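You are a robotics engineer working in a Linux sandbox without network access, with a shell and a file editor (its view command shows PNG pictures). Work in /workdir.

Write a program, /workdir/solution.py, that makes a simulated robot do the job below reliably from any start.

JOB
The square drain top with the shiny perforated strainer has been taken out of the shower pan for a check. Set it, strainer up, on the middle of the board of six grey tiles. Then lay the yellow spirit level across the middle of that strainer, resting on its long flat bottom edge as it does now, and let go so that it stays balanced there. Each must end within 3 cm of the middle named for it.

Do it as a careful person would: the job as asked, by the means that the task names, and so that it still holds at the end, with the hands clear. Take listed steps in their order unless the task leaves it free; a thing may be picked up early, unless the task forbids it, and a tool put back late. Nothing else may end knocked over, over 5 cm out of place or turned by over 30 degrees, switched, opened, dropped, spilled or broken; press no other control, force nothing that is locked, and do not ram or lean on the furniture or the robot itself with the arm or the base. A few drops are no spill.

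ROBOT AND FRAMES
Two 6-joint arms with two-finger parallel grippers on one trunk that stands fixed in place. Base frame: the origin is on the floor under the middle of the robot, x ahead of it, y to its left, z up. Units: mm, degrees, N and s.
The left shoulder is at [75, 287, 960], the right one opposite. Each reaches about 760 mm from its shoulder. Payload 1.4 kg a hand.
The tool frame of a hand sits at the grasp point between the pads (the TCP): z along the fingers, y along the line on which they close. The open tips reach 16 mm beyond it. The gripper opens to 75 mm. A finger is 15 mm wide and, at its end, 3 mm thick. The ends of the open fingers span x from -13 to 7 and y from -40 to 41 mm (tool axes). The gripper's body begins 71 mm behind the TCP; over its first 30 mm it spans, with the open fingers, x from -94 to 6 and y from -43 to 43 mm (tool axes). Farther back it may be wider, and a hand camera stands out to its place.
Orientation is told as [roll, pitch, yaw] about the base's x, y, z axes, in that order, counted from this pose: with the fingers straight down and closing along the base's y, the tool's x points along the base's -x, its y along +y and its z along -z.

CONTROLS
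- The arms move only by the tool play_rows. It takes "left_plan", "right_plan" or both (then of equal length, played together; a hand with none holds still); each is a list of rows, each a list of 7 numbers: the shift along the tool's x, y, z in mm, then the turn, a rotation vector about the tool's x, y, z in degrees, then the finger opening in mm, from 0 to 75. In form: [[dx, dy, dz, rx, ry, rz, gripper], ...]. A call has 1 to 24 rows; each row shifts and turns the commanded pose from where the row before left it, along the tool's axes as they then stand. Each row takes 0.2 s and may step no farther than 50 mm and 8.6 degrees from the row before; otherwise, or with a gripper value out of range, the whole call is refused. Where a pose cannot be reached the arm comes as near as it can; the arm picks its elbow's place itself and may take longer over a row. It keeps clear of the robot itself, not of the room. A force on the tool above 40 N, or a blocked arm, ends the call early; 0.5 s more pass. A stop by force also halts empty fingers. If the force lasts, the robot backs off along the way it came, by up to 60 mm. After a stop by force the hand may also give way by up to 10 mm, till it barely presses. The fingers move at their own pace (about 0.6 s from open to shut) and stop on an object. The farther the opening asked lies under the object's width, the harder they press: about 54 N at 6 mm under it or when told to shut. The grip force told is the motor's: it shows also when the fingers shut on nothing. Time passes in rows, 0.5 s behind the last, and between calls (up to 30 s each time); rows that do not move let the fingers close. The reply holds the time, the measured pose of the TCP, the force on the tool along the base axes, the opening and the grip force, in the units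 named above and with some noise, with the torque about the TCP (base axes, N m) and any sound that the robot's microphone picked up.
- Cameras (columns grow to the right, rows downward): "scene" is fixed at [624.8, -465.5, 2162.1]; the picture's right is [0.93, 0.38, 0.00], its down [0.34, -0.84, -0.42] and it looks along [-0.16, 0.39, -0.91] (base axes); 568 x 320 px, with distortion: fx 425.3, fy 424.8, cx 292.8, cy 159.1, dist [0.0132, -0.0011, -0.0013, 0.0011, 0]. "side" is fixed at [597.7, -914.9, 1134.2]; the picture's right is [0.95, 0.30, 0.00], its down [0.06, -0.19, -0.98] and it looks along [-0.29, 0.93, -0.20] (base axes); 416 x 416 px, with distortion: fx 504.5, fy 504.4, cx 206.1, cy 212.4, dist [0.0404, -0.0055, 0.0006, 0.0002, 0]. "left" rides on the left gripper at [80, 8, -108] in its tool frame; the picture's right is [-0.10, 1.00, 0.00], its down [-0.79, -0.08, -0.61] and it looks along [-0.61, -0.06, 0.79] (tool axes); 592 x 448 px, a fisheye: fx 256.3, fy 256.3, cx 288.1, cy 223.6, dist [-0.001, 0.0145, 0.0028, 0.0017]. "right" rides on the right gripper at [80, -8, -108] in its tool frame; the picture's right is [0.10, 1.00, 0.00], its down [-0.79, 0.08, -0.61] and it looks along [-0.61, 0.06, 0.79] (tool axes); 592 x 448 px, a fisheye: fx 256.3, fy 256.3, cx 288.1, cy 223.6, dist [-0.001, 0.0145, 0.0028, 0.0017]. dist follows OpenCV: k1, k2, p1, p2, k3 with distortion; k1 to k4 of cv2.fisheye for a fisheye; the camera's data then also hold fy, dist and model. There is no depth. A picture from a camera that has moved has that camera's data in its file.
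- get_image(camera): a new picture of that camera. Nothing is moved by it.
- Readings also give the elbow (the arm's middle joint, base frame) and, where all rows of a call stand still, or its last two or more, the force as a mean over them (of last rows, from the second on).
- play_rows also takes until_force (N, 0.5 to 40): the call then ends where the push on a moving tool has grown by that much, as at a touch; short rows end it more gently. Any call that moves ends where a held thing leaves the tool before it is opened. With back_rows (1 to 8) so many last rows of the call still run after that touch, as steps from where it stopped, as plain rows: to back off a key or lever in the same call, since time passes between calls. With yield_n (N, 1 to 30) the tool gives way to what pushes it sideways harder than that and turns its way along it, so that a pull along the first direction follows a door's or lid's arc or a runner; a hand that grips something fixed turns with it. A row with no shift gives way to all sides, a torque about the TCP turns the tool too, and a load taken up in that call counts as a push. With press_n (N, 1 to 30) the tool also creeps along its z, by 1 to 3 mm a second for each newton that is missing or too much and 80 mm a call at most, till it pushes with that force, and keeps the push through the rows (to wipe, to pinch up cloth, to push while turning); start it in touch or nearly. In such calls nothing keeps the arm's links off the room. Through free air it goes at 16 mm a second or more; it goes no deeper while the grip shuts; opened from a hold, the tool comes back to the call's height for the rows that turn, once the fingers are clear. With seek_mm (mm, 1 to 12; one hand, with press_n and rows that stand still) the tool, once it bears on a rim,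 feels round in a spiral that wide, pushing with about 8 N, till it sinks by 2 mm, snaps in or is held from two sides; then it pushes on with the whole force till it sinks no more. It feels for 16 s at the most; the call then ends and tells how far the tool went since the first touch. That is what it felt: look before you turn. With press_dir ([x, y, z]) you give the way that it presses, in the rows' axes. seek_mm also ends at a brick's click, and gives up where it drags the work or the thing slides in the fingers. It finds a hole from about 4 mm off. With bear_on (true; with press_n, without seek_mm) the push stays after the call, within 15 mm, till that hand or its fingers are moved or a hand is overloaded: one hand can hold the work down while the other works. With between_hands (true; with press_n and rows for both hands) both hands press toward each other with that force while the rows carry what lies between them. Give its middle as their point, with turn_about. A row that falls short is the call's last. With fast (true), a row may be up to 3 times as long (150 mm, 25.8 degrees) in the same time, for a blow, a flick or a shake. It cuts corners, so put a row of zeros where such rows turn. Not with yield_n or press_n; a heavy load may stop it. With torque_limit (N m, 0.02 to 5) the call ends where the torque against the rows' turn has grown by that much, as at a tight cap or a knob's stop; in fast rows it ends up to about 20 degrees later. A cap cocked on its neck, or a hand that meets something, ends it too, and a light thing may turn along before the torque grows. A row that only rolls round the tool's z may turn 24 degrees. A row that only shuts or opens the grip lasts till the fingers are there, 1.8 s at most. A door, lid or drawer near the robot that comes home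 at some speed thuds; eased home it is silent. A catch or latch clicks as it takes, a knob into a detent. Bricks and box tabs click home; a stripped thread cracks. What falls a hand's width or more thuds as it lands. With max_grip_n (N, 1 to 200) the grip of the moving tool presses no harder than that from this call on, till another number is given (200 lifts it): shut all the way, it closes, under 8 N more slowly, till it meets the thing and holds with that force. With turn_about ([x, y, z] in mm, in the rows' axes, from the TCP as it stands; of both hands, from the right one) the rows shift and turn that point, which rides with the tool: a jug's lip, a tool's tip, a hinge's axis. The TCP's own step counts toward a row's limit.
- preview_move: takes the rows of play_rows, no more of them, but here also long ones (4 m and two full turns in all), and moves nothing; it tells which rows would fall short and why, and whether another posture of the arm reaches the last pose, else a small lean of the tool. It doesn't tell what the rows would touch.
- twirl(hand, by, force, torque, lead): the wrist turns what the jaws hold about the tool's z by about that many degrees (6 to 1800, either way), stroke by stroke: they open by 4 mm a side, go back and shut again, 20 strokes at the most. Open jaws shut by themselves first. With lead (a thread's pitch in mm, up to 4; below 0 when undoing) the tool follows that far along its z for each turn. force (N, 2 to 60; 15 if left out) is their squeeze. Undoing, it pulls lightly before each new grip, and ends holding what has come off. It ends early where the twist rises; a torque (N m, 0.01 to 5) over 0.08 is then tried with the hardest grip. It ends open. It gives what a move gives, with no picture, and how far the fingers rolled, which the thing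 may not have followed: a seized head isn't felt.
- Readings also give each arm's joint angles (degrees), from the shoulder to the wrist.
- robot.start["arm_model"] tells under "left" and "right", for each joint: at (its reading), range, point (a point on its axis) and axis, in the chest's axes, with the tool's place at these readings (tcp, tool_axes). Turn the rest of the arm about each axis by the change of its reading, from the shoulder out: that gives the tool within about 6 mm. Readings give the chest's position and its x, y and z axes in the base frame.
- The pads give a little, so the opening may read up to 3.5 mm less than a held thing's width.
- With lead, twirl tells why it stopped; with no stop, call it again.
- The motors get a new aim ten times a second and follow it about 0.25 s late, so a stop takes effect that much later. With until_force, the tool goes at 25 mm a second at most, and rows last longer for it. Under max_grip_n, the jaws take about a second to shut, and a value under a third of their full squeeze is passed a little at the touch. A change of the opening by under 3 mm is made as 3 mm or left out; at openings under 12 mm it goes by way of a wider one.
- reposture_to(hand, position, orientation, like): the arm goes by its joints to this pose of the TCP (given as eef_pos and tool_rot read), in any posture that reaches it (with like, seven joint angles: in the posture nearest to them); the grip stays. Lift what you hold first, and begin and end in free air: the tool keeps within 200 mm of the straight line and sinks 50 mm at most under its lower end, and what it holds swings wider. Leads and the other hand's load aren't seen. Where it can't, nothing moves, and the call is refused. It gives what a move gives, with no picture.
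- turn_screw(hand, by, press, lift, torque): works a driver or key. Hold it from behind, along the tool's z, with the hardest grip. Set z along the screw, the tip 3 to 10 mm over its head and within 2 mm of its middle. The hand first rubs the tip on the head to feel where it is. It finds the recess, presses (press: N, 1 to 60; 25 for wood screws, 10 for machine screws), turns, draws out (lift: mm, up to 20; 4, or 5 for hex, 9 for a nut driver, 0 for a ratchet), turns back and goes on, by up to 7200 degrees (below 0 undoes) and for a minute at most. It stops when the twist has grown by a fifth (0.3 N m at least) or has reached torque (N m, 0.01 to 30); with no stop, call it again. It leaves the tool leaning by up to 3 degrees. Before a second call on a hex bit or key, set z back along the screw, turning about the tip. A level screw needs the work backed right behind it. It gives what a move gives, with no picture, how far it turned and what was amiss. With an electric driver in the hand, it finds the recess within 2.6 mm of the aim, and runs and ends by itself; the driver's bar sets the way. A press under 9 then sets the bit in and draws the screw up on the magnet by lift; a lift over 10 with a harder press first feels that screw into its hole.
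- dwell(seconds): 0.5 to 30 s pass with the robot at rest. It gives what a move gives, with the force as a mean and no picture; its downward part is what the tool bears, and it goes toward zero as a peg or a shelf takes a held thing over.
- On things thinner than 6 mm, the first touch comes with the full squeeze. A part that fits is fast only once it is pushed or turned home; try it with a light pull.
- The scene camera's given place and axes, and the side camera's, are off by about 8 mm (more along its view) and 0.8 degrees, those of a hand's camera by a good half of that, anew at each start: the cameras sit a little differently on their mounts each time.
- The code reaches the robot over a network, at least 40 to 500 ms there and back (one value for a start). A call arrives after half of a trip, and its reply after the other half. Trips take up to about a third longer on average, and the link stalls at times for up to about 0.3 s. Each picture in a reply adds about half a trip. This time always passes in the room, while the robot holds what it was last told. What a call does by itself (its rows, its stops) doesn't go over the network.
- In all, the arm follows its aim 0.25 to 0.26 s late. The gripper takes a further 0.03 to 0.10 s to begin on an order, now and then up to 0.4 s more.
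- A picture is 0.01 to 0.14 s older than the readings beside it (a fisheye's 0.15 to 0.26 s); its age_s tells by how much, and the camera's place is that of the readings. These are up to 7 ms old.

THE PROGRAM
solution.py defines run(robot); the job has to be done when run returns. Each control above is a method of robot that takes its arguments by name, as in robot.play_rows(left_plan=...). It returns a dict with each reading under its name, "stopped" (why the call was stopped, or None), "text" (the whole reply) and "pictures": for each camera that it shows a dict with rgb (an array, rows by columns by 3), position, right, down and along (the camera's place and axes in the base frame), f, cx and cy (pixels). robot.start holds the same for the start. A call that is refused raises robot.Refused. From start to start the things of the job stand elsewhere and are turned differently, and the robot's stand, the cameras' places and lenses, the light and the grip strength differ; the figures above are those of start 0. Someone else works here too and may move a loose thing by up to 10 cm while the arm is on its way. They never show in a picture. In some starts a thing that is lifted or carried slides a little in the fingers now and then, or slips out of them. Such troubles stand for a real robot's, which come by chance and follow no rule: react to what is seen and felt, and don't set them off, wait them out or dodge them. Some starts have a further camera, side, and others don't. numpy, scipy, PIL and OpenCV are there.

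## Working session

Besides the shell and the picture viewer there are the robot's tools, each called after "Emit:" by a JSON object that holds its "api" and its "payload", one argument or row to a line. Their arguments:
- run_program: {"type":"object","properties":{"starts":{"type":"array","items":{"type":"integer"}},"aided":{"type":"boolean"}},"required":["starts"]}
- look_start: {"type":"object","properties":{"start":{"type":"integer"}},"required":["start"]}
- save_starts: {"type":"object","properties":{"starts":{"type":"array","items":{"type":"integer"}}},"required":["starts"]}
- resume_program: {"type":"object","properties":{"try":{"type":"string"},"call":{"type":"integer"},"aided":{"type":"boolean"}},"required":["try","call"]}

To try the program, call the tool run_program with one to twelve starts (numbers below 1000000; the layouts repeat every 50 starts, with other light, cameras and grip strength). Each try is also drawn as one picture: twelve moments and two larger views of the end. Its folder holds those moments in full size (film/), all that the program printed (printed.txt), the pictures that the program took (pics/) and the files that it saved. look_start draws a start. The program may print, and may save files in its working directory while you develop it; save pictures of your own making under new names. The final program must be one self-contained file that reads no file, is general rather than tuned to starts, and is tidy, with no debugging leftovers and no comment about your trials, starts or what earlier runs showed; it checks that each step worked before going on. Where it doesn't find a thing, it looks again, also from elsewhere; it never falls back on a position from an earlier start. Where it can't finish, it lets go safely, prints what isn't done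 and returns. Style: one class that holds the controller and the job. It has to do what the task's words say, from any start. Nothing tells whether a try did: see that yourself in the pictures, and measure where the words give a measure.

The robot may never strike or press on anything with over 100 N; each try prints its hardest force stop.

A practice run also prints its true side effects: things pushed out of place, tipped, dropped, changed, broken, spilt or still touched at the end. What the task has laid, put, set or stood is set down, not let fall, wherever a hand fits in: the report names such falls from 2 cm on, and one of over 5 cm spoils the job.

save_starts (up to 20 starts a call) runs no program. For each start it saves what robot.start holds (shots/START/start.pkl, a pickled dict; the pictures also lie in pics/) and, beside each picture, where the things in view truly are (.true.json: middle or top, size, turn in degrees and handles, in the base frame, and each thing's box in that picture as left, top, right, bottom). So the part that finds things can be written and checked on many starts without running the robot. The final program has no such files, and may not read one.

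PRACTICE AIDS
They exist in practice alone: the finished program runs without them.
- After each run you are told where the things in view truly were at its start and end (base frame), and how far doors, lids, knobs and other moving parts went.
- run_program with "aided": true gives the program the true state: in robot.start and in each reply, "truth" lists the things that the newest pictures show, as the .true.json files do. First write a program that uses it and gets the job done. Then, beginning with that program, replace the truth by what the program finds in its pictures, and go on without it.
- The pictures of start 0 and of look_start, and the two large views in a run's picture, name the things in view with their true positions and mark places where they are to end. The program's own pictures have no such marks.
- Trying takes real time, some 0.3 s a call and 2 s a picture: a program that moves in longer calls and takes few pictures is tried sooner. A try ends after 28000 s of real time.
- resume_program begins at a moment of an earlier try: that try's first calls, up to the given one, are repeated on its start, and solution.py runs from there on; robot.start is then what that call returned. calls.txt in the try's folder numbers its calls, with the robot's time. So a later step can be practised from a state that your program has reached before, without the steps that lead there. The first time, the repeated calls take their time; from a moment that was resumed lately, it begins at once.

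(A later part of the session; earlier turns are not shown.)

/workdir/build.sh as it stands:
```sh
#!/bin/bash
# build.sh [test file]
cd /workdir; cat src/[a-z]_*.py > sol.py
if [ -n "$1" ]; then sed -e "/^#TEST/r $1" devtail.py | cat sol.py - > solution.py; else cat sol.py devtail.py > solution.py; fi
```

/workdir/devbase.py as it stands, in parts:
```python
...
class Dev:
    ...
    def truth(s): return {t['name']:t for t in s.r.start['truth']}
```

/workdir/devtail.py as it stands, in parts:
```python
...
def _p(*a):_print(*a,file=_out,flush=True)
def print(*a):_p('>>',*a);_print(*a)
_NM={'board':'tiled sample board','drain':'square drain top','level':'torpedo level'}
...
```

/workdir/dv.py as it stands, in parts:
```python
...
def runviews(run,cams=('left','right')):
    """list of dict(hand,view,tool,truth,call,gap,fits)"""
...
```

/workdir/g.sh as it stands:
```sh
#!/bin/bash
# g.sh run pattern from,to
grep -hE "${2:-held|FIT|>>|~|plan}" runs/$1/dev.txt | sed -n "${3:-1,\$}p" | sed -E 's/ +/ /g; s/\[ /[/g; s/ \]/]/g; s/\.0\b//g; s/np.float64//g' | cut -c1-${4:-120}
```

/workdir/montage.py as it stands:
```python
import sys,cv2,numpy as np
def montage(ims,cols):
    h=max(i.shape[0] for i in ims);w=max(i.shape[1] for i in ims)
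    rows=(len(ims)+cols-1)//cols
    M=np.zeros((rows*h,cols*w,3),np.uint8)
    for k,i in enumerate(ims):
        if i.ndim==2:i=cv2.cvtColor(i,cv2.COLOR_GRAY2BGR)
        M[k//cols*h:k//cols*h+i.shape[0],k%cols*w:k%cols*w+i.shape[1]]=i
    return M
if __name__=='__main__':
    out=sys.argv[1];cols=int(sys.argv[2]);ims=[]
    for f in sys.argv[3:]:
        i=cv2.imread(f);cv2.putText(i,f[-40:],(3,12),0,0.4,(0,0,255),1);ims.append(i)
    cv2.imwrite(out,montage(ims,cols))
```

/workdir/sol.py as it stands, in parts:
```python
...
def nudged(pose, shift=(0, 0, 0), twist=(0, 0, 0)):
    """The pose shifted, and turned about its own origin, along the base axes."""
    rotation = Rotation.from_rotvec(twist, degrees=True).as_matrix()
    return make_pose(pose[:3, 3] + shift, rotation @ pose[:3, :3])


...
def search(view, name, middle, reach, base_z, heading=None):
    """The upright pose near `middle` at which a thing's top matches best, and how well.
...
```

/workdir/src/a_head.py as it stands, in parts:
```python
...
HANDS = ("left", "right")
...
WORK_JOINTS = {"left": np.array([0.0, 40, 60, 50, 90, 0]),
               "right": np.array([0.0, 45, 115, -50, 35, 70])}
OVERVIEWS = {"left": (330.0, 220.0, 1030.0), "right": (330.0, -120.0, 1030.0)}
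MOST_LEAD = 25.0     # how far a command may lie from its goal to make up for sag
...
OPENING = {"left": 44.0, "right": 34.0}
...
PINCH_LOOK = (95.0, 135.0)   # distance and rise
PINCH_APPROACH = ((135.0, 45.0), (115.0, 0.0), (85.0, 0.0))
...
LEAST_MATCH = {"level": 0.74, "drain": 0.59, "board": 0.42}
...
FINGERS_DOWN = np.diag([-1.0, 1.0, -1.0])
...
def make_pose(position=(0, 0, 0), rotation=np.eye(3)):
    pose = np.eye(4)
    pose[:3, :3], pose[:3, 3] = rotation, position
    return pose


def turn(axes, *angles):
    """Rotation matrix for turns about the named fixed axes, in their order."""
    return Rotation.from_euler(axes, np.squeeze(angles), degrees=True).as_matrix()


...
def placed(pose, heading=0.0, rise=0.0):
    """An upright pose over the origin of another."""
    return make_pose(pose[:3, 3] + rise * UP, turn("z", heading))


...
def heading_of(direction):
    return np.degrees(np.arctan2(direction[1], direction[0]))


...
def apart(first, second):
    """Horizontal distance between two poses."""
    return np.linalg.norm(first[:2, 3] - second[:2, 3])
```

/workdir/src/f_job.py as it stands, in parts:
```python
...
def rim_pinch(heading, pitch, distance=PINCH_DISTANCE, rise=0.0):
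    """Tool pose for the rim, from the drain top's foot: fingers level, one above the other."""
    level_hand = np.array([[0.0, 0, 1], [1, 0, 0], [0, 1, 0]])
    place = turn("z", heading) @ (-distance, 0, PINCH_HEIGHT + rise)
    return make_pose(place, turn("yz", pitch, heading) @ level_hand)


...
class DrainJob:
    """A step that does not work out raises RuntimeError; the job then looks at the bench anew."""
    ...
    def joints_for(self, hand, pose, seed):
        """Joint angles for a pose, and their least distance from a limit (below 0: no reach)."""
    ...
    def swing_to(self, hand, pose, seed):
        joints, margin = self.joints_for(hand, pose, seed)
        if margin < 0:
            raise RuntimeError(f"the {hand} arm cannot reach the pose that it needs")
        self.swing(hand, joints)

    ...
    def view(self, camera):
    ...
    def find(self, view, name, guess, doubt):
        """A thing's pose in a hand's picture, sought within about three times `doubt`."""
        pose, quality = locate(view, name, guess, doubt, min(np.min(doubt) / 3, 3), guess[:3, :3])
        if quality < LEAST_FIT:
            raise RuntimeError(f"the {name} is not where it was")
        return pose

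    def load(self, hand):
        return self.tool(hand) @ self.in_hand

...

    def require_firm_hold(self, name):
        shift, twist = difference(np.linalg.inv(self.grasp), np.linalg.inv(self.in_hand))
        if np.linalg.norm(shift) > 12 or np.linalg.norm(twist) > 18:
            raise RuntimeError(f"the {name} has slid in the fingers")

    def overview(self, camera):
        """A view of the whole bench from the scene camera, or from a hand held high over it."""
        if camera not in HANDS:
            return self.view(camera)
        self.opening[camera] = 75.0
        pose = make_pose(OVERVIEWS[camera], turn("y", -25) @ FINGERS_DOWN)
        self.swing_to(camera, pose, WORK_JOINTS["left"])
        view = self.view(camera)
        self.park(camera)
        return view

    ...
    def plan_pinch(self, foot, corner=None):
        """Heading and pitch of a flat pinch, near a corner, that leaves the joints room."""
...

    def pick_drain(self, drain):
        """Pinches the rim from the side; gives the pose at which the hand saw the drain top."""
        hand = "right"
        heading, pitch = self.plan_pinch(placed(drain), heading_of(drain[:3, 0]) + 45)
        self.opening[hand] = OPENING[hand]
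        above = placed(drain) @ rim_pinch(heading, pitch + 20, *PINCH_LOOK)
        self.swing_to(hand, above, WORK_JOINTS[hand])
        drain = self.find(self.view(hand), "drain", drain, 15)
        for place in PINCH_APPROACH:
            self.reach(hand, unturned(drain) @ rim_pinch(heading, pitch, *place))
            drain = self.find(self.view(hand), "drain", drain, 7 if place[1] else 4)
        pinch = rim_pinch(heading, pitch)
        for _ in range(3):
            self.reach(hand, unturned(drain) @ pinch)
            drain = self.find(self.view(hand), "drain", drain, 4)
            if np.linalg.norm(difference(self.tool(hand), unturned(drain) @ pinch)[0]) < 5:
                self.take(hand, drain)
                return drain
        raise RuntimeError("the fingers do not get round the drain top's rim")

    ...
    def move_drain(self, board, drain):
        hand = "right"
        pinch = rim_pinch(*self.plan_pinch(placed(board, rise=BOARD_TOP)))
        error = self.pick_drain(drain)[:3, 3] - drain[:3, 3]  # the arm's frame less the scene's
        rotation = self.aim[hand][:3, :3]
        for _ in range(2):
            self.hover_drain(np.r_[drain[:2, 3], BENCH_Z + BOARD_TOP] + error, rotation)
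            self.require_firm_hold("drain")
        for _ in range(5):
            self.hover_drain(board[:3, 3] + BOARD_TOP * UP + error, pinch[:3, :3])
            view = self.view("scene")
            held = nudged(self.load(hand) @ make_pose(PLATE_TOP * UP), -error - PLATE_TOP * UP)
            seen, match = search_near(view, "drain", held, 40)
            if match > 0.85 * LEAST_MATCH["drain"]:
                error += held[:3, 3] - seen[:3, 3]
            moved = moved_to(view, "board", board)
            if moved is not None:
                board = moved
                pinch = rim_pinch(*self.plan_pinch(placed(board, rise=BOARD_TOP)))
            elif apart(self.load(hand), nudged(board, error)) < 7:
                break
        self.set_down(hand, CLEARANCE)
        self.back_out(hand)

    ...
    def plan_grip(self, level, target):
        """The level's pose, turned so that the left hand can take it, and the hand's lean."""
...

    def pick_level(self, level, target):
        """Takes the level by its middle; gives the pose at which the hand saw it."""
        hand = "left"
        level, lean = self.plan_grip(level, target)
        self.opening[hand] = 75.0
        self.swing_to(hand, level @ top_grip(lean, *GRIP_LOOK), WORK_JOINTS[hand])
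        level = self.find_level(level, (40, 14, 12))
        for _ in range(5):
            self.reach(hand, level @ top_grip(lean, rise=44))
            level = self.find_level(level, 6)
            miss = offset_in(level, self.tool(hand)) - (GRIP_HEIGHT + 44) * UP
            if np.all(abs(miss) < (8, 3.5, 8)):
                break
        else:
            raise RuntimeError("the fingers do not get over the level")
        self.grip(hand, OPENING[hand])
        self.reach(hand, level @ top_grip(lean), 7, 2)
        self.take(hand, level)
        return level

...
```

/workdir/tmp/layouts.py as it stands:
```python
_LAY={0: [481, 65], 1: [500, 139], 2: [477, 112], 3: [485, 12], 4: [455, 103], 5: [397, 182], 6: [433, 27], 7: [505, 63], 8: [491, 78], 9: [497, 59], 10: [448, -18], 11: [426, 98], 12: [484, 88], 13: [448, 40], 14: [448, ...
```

```bash
cd /workdir && ./g.sh 016_start106 'SURVEY|FIT.*level|>>|~ torp|plan|^#.* l n' 2,60 150 | grep -B22 -A8 '>> Set'
```

```text
 FIT#60 level q0.58 [425.6 366.3 794.3] yaw 2 up [3.4 -0.7] d [-2.5 0.5 2.6] e [-0.2 -4. -5.2]
#61 t124.7 l n4 [432.3 366. 861.2] err [-0.9 0.5 0.7] [0. 0.2 -0.2] gap 44 F [-3.2, -1, -0.1] q [-10 22 105 36 88 -8]
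#62 t126.6 l n6 [430. 366.5 823.8] err [2. 1.3 4.2] [0.2 -0.7 0.3] gap 44 F [2.2, 0.9, 0.5] q [-10 25 111 27 88 -8]
#63 t127.5 l n1 [427.4 366.2 819.3] err [2.3 1.7 3.3] [0.1 -0.7 0.5] gap 44 F [-3.2, -0.9, 1.1] q [-10 26 111 27 87 -8]
#64 t129.1 l n4 [427.6 366.7 819.4] err [2.5 2.2 3.4] [0.3 -0.7 0.2] gap 20.8 F [-1.5, 0, 1.8] q [-10 26 111 27 88 -8]
#66 t130.8 l n3 [414.1 363.2 847.9] err [-10.8 -0.8 -13.5] [-0.1 2.8 -0.1] gap 20.8 F [0.3, 0.5, -6.6] q [-10 23 107 37 88 -8]
#67 t131.9 l n2 [425.7 365.2 862.1] err [-12.5 -1.8 -16.2] [-0.2 3.4 -0.1] gap 20.8 F [-0.7, -0.2, -5.5] q [-10 21 106 37 88 -8]
#68 t132.8 l n1 [427.3 365.9 863.8] err [-12.6 -2.1 -17.2] [-0.4 3.7 -0.] gap 20.8 F [-1.7, -1.1, -5.8] q [-10 21 106 37 87 -8]
 ~ torped [426, 368, 866] 0 tilt 1
 FIT#69 level q0.56 [428. 364.1 839.] yaw 2 up [3.6 0.5] d [2.7 -1.2 0.2] e [3.4 -3.7 -5.6]
#70 t135.1 l n3 [452. 334.3 871.7] err [-12.7 0. -9.5] [-0.2 2.1 -0.3] gap 20.8 F [-8.6, -0.6, -3.8] q [-5 24 101 38 88 -7]
#71 t136.3 l n3 [480.3 302.9 870.3] err [-9.2 2.4 -11.] [-0.1 1.9 0.1] gap 20.8 F [-7.1, -0.9, -4.6] q [-1 29 93 40 88 -6]
#72 t137.6 l n3 [505. 269.7 871.3] err [-9.3 2.9 -10.1] [0.1 2.4 0.] gap 20.8 F [-9.5, 0.9, -4.6] q [4 35 84 44 88 -5]
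#73 t138.9 l n3 [529.9 235.5 872.8] err [-9.3 2.4 -8.8] [0.4 2.4 -0.] gap 20.8 F [-8, 1.2, -4.1] q [8 41 72 49 89 -5]
#74 t140.2 l n3 [555. 203.2 871.3] err [-9. 3.8 -10.4] [0.5 2.3 0.3] gap 20.8 F [-7.6, 0.5, -2.9] q [11 50 58 54 88 -5]
#75 t141.6 l n3 [579.1 168.2 865.3] err [-9.7 2.5 -16.6] [0.8 3.4 0.3] gap 20.8 F [15.5, -2.5, -2.8] q [14 65 31 68 88 -5]
#76 t142.5 l n1 [575.4 166.1 856.] err [-10.6 5. -25.2] [0.9 3.8 0.4] gap 20.8 F [-4.6, 0.1, -5.9] q [14 64 35 65 88 -6]
 ~ torped [570, 168, 855] -21 tilt 1
 FIT#77 level q0.52 [574.8 165.4 831.7] yaw -20 up [3.4 -2.2] d [-0.6 1.1 0.6] e [6. -3.4 -1.8]
#78 t145.1 l n5 [582.2 163.2 904.6] err [0. 0. 0.] [0. 0. 0.] gap 20.8 F [-2.1, 1.3, -2.8] q [15 67 17 76 88 -6]
#79 t146 l n2 [574.9 165. 895.4] err [0. 0. 0.] [0. 0. 0.] gap 20.8 F [-1.1, 0.3, -2.2] q [15 68 17 78 88 -6]
#80 t146.8 l n3 [574.3 164.9 886.2] err [0. 0. 0.] [0. 0. 0.] gap 20.8 F [3.5, -1, -5.6] q [15 70 16 78 88 -5]
>> Setback: the left hand does not get to its place.
#81 t147.7 l n2 [580.1 163.5 909.1] err [0. 0. 0.] [0. 0. 0.] gap 20.8 F [-3.9, 1.5, -2.9] q [15 67 17 77 88 -5]
#82 t149 l n3 [552.4 195.4 898.7] err [-2.2 -1.9 -10.2] [-0.1 0.6 -0.6] gap 20.8 F [3.4, -2, -4.2] q [12 48 54 59 88 -5]
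#83 t150.3 l n3 [523. 229.4 895.6] err [-6.2 -1.7 -13.2] [0.1 2.1 -0.5] gap 20.8 F [0.3, -0.1, -3.1] q [8 41 68 55 88 -5]
#84 t151.6 l n3 [497.1 264.1 897.6] err [-6.6 -0.8 -11.1] [-0. 2.3 -0.2] gap 20.8 F [6.8, -1.6, -2.7] q [4 34 79 52 88 -5]
#85 t152.9 l n3 [471.8 298.1 896.4] err [-6.5 -0.5 -12.1] [-0.4 2. -0.2] gap 20.8 F [4.1, -0.4, -3.4] q [0 28 88 49 88 -5]
#86 t154.1 l n3 [448.5 332.1 898.] err [-4.3 -0.3 -10.4] [-0.2 2.1 -0.2] gap 20.8 F [7, -0.2, -2.1] q [-5 24 94 48 88 -7]
#87 t155.4 l n3 [424.1 365.7 898.5] err [-3.3 -0.5 -9.7] [-0.7 1.7 -0.2] gap 20.8 F [5.6, 1, -4] q [-11 20 100 46 87 -9]
#88 t156.3 l n1 [425.1 366.2 906.7] err [-5.6 -0.5 -11.2] [-0.9 2.2 -0.2] gap 20.8 F [1.8, 0.3, -5.1] q [-10 18 100 46 87 -8]
```

```bash
cd /workdir && ./g.sh 016_start102 'SEARCH#4[0-9]' 1,14 130; python - <<'E'
from dv import *
a=[o for o in runviews('016_start102',('scene',)) if o['call']==42][0]
b=[o for o in runviews('016_start109',('left','right'))][:2]
ims=[cv2.resize(a['view']['rgb'][...,::-1].astype(np.uint8)[60:280,150:440],(592,448))]+[(o['view']['rgb'][...,::-1]*(.6+.4*o['view']['clear'][...,None])).astype(np.uint8) for o in b]
cv2.imwrite('tmp/m1.png',np.hstack(ims))
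E
python - <<'E'
import re,glob,numpy as np
D=[];L=[]
for r in sorted(glob.glob('/workdir/runs/01[45]*')):
    t=open(r+'/dev.txt').read().split('\n');sv=None;last={}
    for l in t:
        if l.startswith('SURVEY'):
            sv={n:np.array(re.search(n+r' (?:[\d.]+ )?\[([^\]]*)\]',l).group(1).split(),float) for n in('drain','level') if re.search(n+r' (?:[\d.]+ )?\[([^\]]*)\]',l)};last={};done=False
        m=re.match(r'  FIT#\d+ (\w+) q[\d.]+ \[([^\]]*)\]',l)
        if m:last=(m.group(1),np.array(m.group(2).split(),float))
        m=re.search(r' ([lr]) n4 .* gap ([\d.]+)',l)
        if m and sv and last and not done and float(m.group(2))<25 and last[0] in sv:
            done=True;(D if last[0]=='drain' else L).append(last[1]-sv[last[0]])
for A in(D,L):
    A=np.array(A);print(len(A),np.sort(np.linalg.norm(A[:,:2],axis=1)).round(),A[:,2].min(),A[:,2].max())
E
```

```text
 SEARCH#42 drain r40 m0.52 [517. 114.6 847.4] 113
 SEARCH#42 board r130 m0.77 [479. 115. 800.] 16
 SEARCH#42 board r6 m0.76 [479. 115. 800.] 16
 SEARCH#46 drain r40 m0.49 [476.9 121.2 849.1] 117
 SEARCH#46 board r130 m0.67 [479. 115. 800.] 16
 SEARCH#46 board r6 m0.66 [479. 115. 800.] 16
24 [ 0.  1.  2.  2.  2.  4.  4.  6.  8.  9. 11. 11. 11. 12. 12. 13. 14. 15.
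 16. 16. 22. 24. 26. 31.] -6.399999999999977 22.5
32 [ 5.  5.  6.  7.  7.  8.  8.  8. 11. 11. 11. 11. 12. 12. 12. 12. 13. 14.
 14. 15. 16. 16. 17. 17. 19. 20. 20. 21. 21. 22. 23. 27.] -13.399999999999977 8.0
```

View /workdir/tmp/m1.png

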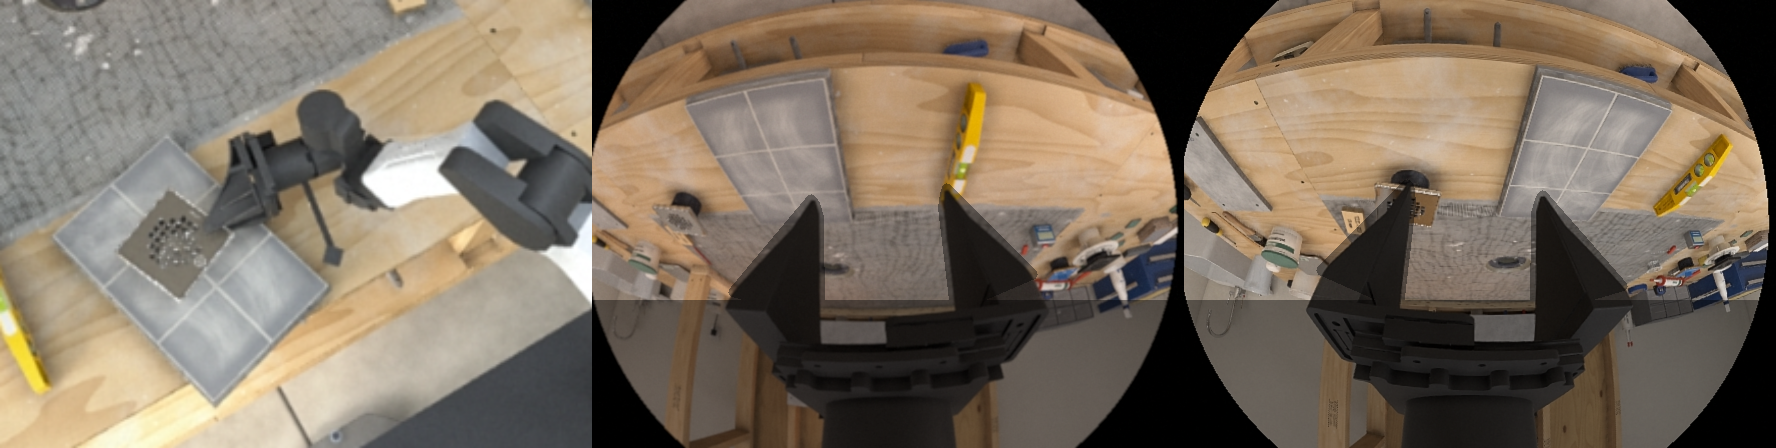

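```bash
cd /workdir && python - <<'E'
import re,glob,numpy as np
H=[];S=[]
for r in sorted(glob.glob('/workdir/runs/01[56]*')):
    t=open(r+'/dev.txt').read().split('\n');tr=None
    for l in t:
        m=re.match(r'   ~ square \[([^\]]*)\]',l)
        if m:tr=np.array(eval(m.group(1)))
        m=re.match(r'  SEARCH#\d+ drain r40 m([\d.]+) \[([^\]]*)\]',l)
        if m:H.append((float(m.group(1)),round(np.linalg.norm(np.array(m.group(2).split(),float)[:2]-tr[:2]))))
        m=re.match(r'  SEARCH#\d+ drain r540 m([\d.]+)',l)
        if m and '109' not in r and '112' not in r:S.append((float(m.group(1)),r[-3:]))
print(sorted(H));print(sorted(S)[:14])
E
```

```text
[(0.37, 30), (0.42, 30), (0.44, 14), (0.45, 41), (0.48, 42), (0.49, 35), (0.5, 7), (0.51, 36), (0.52, 37), (0.59, 11), (0.64, 25), (0.69, 17), (0.7, 4), (0.75, 20), (0.76, 13), (0.77, 6), (0.77, 19), (0.79, 12), (0.81, 25), (0.82, 23), (0.87, 5), (0.87, 8), (0.93, 10), (0.93, 12), (0.96, 10), (0.99, 15), (1.02, 15), (1.04, 11), (1.06, 20), (1.07, 14), (1.1, 4), (1.12, 14), (1.13, 9), (1.14, 9), (1.18, 23), (1.19, 5), (1.2, 8), (1.27, 24)]
[(0.74, '102'), (0.84, '108'), (0.84, '113'), (0.85, '108'), (0.86, '102'), (0.86, '102'), (0.87, '108'), (0.9, '102'), (0.91, '100'), (0.94, 't70'), (0.98, 't70'), (1.02, 't66'), (1.04, '102'), (1.04, '102')]
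```

```bash
cd /workdir && python - <<'E'
def sub(fn, old, new):
    t=open(fn).read()
    assert t.count(old)==1, (fn, old, t.count(old))
    open(fn,'w').write(t.replace(old,new))
a='src/a_head.py'; d='src/d_fit.py'; f='src/f_job.py'; e='src/e_outlines.py'
sub(f,'if match > 0.85 * LEAST_MATCH["drain"]:','if match > LEAST_MATCH["drain"]:')
sub(a,'OVERVIEWS = {"left": (330.0, 220.0, 1030.0), "right": (330.0, -120.0, 1030.0)}',
 'OVERVIEWS = {"left": (400.0, 240.0, 1050.0), "right": (400.0, -130.0, 1050.0)}\nOVERVIEW_SPREAD = np.array([70.0, 80.0, 20.0])')
sub(f,'''        pose = make_pose(OVERVIEWS[camera], turn("y", -25) @ FINGERS_DOWN)
        self.swing_to(camera, pose, WORK_JOINTS["left"])
''','''        place = OVERVIEWS[camera] + np.random.uniform(-OVERVIEW_SPREAD, OVERVIEW_SPREAD)
        self.swing_to(camera, make_pose(place, turn("y", -30) @ FINGERS_DOWN), WORK_JOINTS["left"])
''')
sub(f,'''    def require_firm_hold(self, name):''','''    def require_in_place(self, name, seen, surveyed):
        """Calls for one more survey where the hand sees a thing far from its surveyed place."""
        doubt = f"the {name} seems to have been moved"
        if apart(seen, surveyed) > 28 and doubt not in self.setbacks[-1:]:
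            raise RuntimeError(doubt)

    def require_firm_hold(self, name):''')
sub(f,'''    def pick_drain(self, drain):
        """Pinches the rim from the side; gives the pose at which the hand saw the drain top."""
        hand = "right"
        heading, pitch = self.plan_pinch(placed(drain), heading_of(drain[:3, 0]) + 45)
        self.opening[hand] = OPENING[hand]
        above = placed(drain) @ rim_pinch(heading, pitch + 20, *PINCH_LOOK)
        self.swing_to(hand, above, WORK_JOINTS[hand])
        drain = self.find(self.view(hand), "drain", drain, 15)
        for place in PINCH_APPROACH:
''','''    def pick_drain(self, surveyed):
        """Pinches the rim from the side; gives the pose at which the hand saw the drain top."""
        hand = "right"
        heading, pitch = self.plan_pinch(placed(surveyed), heading_of(surveyed[:3, 0]) + 45)
        self.opening[hand] = OPENING[hand]
        above = placed(surveyed) @ rim_pinch(heading, pitch + 20, *PINCH_LOOK)
        self.swing_to(hand, above, WORK_JOINTS[hand])
        drain = self.find(self.view(hand), "drain", surveyed, 15)
        self.require_in_place("drain", drain, surveyed)
        for place in PINCH_APPROACH:
''')
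sub(f,'''    def pick_level(self, level, target):
        """Takes the level by its middle; gives the pose at which the hand saw it."""
        hand = "left"
        level, lean = self.plan_grip(level, target)
''','''    def pick_level(self, surveyed, target):
        """Takes the level by its middle; gives the pose at which the hand saw it."""
        hand = "left"
        level, lean = self.plan_grip(surveyed, target)
''')
sub(f,'''            raise RuntimeError("the fingers do not get over the level")
''','''            raise RuntimeError("the fingers do not get over the level")
        self.require_in_place("level", level, surveyed)
''')
E
./build.sh; cat > t26.py <<'E'
from dv import *
class R:pass
for s in(0,5,9):
    r=R();r.start=pickle.load(open(f'shots/{s}/start.pkl','rb'));j=DrainJob(r)
    for h in HANDS:
        m=[j.joints_for(h,make_pose(OVERVIEWS[h]+OVERVIEW_SPREAD*(a,b,c),turn('y',-30)@FINGERS_DOWN),WORK_JOINTS['left'])[1] for a in(-1,1) for b in(-1,1) for c in(-1,1)]
        print(s,h,np.round(m))
E
python t26.py; ./g.sh 016_start110 'FIT.*level|>>|~ torp|^#.* l n' 8,34 150
```

```text
0 left [29. 19. 31. 22. 23. 17. 26. 22.]
0 right [30. 21. 23. 13. 25. 20. 15. -3.]
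5 left [28. 19. 31. 22. 23. 17. 26. 22.]
5 right [30. 21. 23. 13. 25. 20. 15. -3.]
9 left [29. 19. 31. 22. 23. 17. 26. 22.]
9 right [30. 21. 23. 13. 25. 20. 15. -3.]
#55 t113.3 l n1 [420. 233. 862.6] err [-3.2 2.9 0.4] [0.5 0.5 0.3] gap 74.9 F [-5.1, 1.1, -0.4] q [11 16 115 28 94 8]
 FIT#56 level q0.58 [417.6 232.3 793.9] yaw -2 up [2.1 -1.9] d [-0.3 0.5 -0.1] e [2.4 1.6 -5.6]
#57 t116.7 l n4 [422.9 232.2 863.3] err [-0.3 2.1 1.1] [0.4 -0.2 0.3] gap 44.1 F [0.4, -0.2, 0.2] q [11 16 115 27 94 9]
#58 t118.8 l n7 [421.5 230.9 823.8] err [2.7 2.1 5.] [0.2 -0.6 0.1] gap 44.1 F [1.7, 0.3, 2.7] q [11 20 120 18 94 9]
#59 t119.6 l n1 [418.8 230.7 818.6] err [3. 1.9 3.7] [0.1 -0.5 -0.2] gap 44.1 F [-1.4, 0.5, 1.4] q [12 20 120 17 94 9]
#60 t121.7 l n4 [418.5 230.3 818.1] err [2.7 1.5 3.2] [0.1 -0.5 0.2] gap 20.7 F [-3.5, 1.1, 0.7] q [12 20 120 17 94 9]
 ~ torped [416, 230, 822] 0 tilt 2
#62 t123.3 l n3 [410.5 232.1 854.3] err [-5.6 2.9 -6.6] [0.5 1.2 0.4] gap 20.7 F [0.7, -0.3, -3.3] q [12 16 117 27 94 9]
#63 t124.2 l n1 [411. 231.9 857.1] err [-13.4 4.1 -13.6] [0.9 3.1 0.2] gap 20.3 F [2.9, -1.1, -4.8] q [12 16 116 28 94 9]
#64 t125.1 l n1 [417.5 231.2 861.6] err [-14.7 4.6 -16.1] [1. 3.7 0.2] gap 20.3 F [3.4, -0.8, -5.2] q [12 15 115 28 94 9]
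 ~ torped [406, 230, 829] 0 tilt 2
 FIT#65 level q0.18 [414. 229.7 835.6] yaw -4 up [0.9 -1.] d [-2. -1.7 -1.3] e [8.3 -0.7 28.1]
 FIT#65 level q0.57 [408.2 232.6 802.5] yaw -2 up [1. -2.3] d [-7.8 1.2 -34.4] e [2.6 1.7 -5.]
>> Setback: the level has slid in the fingers.
#66 t128.6 l n4 [422.7 230.1 860.3] err [-9.5 3.5 -7.4] [0.7 2.3 0.3] gap 20.3 F [0.9, -0.4, -2.3] q [12 15 116 25 94 9]
#67 t130.1 l n4 [424.8 229.6 855.] err [-7.4 3. -2.7] [0.6 1.7 0.3] gap 20.3 F [-0.3, 0.5, -0.4] q [12 16 117 24 94 9]
#68 t131.6 l n4 [425.3 229.2 852.9] err [-6.9 2.6 5.2] [0.6 1.6 0.3] gap 20.3 F [0.6, -0.4, 6.3] q [12 16 117 23 94 9]
#69 t133 l n4 [428.4 228.7 853.] err [-3.8 2.1 -3.9] [0.5 0.7 0.3] gap 44.5 F [1.6, -0.3, -0.1] q [12 16 117 22 94 9]
#70 t134.1 l n1 [426.6 229.2 852.6] err [-2.5 2.1 -4.2] [0.3 0.5 0.3] gap 44.5 F [-4.6, 0.6, -1.8] q [11 16 117 22 94 9]
#71 t136.1 l n7 [400.9 229.8 908.3] err [-2. 0.8 -4.7] [0.3 0.7 -0.] gap 44.5 F [-1.8, 1.5, -3.4] q [12 6 115 34 94 9]
#72 t137.4 l n3 [400.8 229.5 954.5] err [-2.1 0.5 -5.5] [0.2 0.8 -0.] gap 44.5 F [-0.6, 0.5, -3] q [12 4 107 45 94 9]
#73 t141.8 l n19 [203.7 551. 1018.4] err [-1.7 -0.7 1.3] [0.3 0.2 0.2] gap 44.5 F [-1.3, -3.8, -2.4] q [-60 4 90 75 90 0]
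 ~ torped [414, 228, 822] -1 tilt 0
#75 t149.7 l n23 [364.5 222.9 949.6] err [-1.5 0.2 -1.4] [0.1 0.5 -0.2] gap 74.9 F [3.7, 0.7, 1.5] q [16 -3 115 44 96 14]
 FIT#76 level q0.59 [409.5 234.2 795.3] yaw -2 up [2.8 -1.] d [-1.6 11.5 -4.7] e [-3.5 5.8 -5.2]
#77 t156 l n5 [388.2 228. 911.9] err [-2. 0.1 3.1] [0.4 0.1 0.3] gap 74.9 F [-3.2, -0.1, -0.1] q [14 4 116 36 95 12]
#78 t157.7 l n5 [412.6 233.4 869.8] err [-1.9 0.3 3.2] [0.3 -0.1 0.4] gap 74.9 F [0.4, -0.4, 1.5] q [11 13 116 28 94 9]
```

```bash
cd /workdir && sed -i 's/"right": (400.0, -130.0, 1050.0)/"right": (400.0, -160.0, 1050.0)/' src/a_head.py && ./g.sh 015_start74 'FIT.*level|>>|~ torp|^#.* l n' 10,70 125 | grep -B7 -A4 '>> Set' | sed -E 's/ err.* gap/ gap/; s/ q \[.*//'; ./g.sh 016_start111 'FIT|>>|~ |SURV' 14,50 125
```

```text
#58 t113 l n4 [334.4 403. 821.3] gap 20.9 F [-2.6, 0.3, 1.9]
#60 t114.5 l n3 [327.6 399.3 857.7] gap 22.7 F [0.2, -0.2, -2.9]
#61 t115.3 l n1 [329.4 400.5 861.8] gap 20.5 F [-1.3, 0, -5.2]
#62 t116.1 l n1 [334.2 402.6 866.7] gap 20.5 F [-0.7, -0.5, -6.5]
 ~ torped [333, 401, 831] 2 tilt 2
 FIT#63 level q0.19 [340.5 401.4 841.] yaw 5 up [4.4 2.] d [5.7 -2. -0.8] e [9.2 1.1 31.5]
 FIT#63 level q0.51 [333.2 402.8 807.8] yaw 6 up [-0.3 -1.3] d [-1.6 -0.6 -34.] e [0.1 1.3 -1.7]
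>> Setback: the level has slid in the fingers.
#64 t119.5 l n4 [338.7 404.7 866.3] gap 20.5 F [0.8, 0, -1.8]
#65 t120.9 l n4 [339.5 405. 857.] gap 20.5 F [-0.2, -0.6, 1.2]
#66 t122.3 l n4 [340. 404.5 856.6] gap 20.5 F [-0.9, -0.2, 9.5]
#67 t123.7 l n4 [339.8 405.4 855.7] gap 20.5 F [-1.8, -1, 17.5]
--
#82 t154.5 l n1 [340.8 404.2 821.7] gap 43.9 F [0, 0.3, 2.2]
#83 t156.1 l n4 [340.7 404.4 821.2] gap 20.9 F [-0.4, 0.9, 2.1]
#85 t157.5 l n3 [330.3 399.6 853.1] gap 20.9 F [-2.8, -0.4, -5.8]
#86 t158.5 l n2 [339. 403.7 865.7] gap 20.9 F [-1.4, -0.2, -6.2]
 ~ torped [336, 403, 862] 2 tilt 1
 FIT#87 level q0.57 [340. 402.5 838.] yaw 6 up [0.5 0.6] d [2. -1. -2.1] e [4.2 -0.3 -2.5]
#88 t161.2 l n3 [370.4 378.8 878.4] gap 0 F [0.2, 0.4, -0.5]
>> Setback: the left arm was stopped: stopped in row 3 (left hand): the held thing left the tool; the commanded pose is now t
#89 t163.2 l n7 [347.1 375.6 931.4] gap 0 F [1.2, -1.6, -2]
#90 t164.2 l n2 [346.5 375.5 955.1] gap 0 F [0.6, -1, -4.1]
#91 t168.2 l n17 [206.3 549.3 1017.8] gap 0 F [-0.1, 0.2, -1]
 ~ torped [363, 381, 821] 2 tilt 0
SURVEY board [431. 88. 800.] 154 e[5. -10.] drain [438.8 91.3 823.5] 24 e[1.8 -8.7] level [448.8 344.9 800.] 0 e[5.8 -14.1]
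 FIT#50 level q0.62 [434.7 358.4 799.6] yaw 1 up [2.4 -0.2] d [-14.1 13.5 -0.4] e [-7.4 -0.7 0.1]
 FIT#52 level q0.62 [442.8 358.4 796.4] yaw 2 up [1.3 0.8] d [8.1 0.2 -3.2] e [0.3 -0.3 -3.1]
 ~ torped [445, 360, 838] 1 tilt 2
 FIT#61 level q0.58 [446.2 358.1 815.] yaw 2 up [-1.3 0.5] d [2.2 -0.4 -27.8] e [0.7 -1.7 -1.5]
>> Setback: the level has slid in the fingers.
 ~ torped [452, 361, 822] 1 tilt 0
SURVEY board [431. 88. 800.] 154 e[5. -10.] drain [438.8 91.3 823.5] 24 e[1.8 -8.7] level [457.1 344.9 800.] 0 e[5.1 -16.1]
 FIT#73 drain q0.37 [435.4 114.9 838.4] yaw 27 up [-1.4 -3.5] d [-3.5 23.6 14.9] e [-2.4 13.1 15.4]
 FIT#76 drain q0.27 [432.4 106.8 833.4] yaw 28 up [-2. -1.6] d [-3. -8. -5.] e [-5.6 6. 10.4]
>> Setback: the drain is not where it was.
SURVEY board [431. 88. 800.] 154 e[5. -10.] drain [438.8 91.3 823.5] 24 e[1.8 -8.7] level [457.1 344.9 800.] 0 e[5.1 -16.1]
 FIT#83 level q0.61 [446.9 360.1 796.4] yaw 2 up [2.2 1.] d [-10.1 15.2 -3.6] e [-4.3 -0.6 -4.2]
 FIT#86 level q0.60 [451.8 360.6 796.7] yaw 3 up [1.3 0.7] d [4.9 -0.1 0.3] e [0.3 -0.1 -3.8]
 ~ torped [451, 362, 863] 1 tilt 0
 FIT#94 level q0.53 [453.5 359.5 839.4] yaw 3 up [1.1 0.6] d [2.2 -1.1 -2.7] e [2.9 -2.2 -2.1]
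 ~ torped [475, 245, 861] -11 tilt 1
 FIT#99 level q0.54 [475.8 243.6 837.7] yaw -10 up [0.1 -1.2] d [-1.6 1.3 -4.9] e [0.8 -1.8 -1.8]
 ~ torped [475, 240, 929] -11 tilt 1
 FIT#103 level q0.50 [476.7 237.5 906.7] yaw -10 up [1.9 2.3] d [1.1 -2.3 -0.7] e [2.4 -1.7 -0.8]
 ~ torped [444, 183, 931] -30 tilt 2
 FIT#106 level q0.53 [445. 182.7 908.4] yaw -28 up [1.3 -0.8] d [0.3 0.8 0.] e [1.5 -0.5 -1.1]
 FIT#106 drain q0.54 [435.6 100.6 821.6] yaw 25 up [1.6 -0.4] d [2.1 -6.9 1.4] e [-0.6 0.4 -1.4]
 ~ torped [436, 99, 927] -31 tilt 1
 FIT#110 level q0.52 [435.9 102.7 905.9] yaw -29 up [0.4 -3.] d [-1.7 3.5 1.8] e [0. 2.6 0.4]
 FIT#110 drain q0.47 [433.7 104.5 823.9] yaw 26 up [1.4 -1.6] d [-2. 3.9 2.3] e [-2.6 3.7 0.9]
 ~ torped [436, 99, 913] -30 tilt 1
 FIT#113 level q0.52 [435.4 102.7 892.] yaw -29 up [2.1 -0.6] d [-0.2 -0.8 -0.1] e [0.2 3.5 0.5]
 FIT#113 drain q0.47 [434. 104.8 823.5] yaw 26 up [2.1 -1.3] d [0.3 0.3 -0.4] e [-2. 4.2 0.5]
 ~ torped [437, 99, 903] -30 tilt 0
 FIT#123 level q0.56 [437.6 102.5 879.7] yaw -28 up [1. -0.3] d [2.6 -0.5 -1.7] e [1. 3.4 -1.8]
 FIT#123 drain q0.47 [432.9 106. 822.2] yaw 26 up [3.2 -1.2] d [-1.1 1.2 -1.2] e [-2.5 5.4 -0.8]
>> Done: the drain top stands on the board, with the level across its strainer.
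```

```bash
cd /workdir && cat tmp/layouts.py > tmp/test2.py && cat >> tmp/test2.py <<'E'
class _Test(_Dev):
    k=0;flag=0
    def __init__(s,r):
        global _S
        c=r.truth[_NM['board']]['centre'][:2];_S=min(_LAY,key=lambda k:np.abs(np.subtract(_LAY[k],c)).sum());_p('LAYOUT',_S)
        super().__init__(r)
    def survey(s):
        b,d,l=super().survey();s.k+=1;m=_S
        if s.k==1 and m==3:d=nudged(d,(-30,25,0),(0,0,20))
        if s.k==2 and m==6:l=nudged(l,(-90,0,0))
        if s.flag==1 and m==11:b=nudged(b,(40,0,0));s.flag=2
        return b,d,l
    def overview(s,cam):
        v=super().overview(cam)
        if _S==9 and cam=='scene':v['clear'][:]=0
        return v
    def move_level(s,*a):
        r=super().move_level(*a)
        if _S==11 and not s.flag:s.flag=1;return 99
        return r
_Job=_Test
E
./build.sh tmp/test2.py
```

```text
(no output)
```

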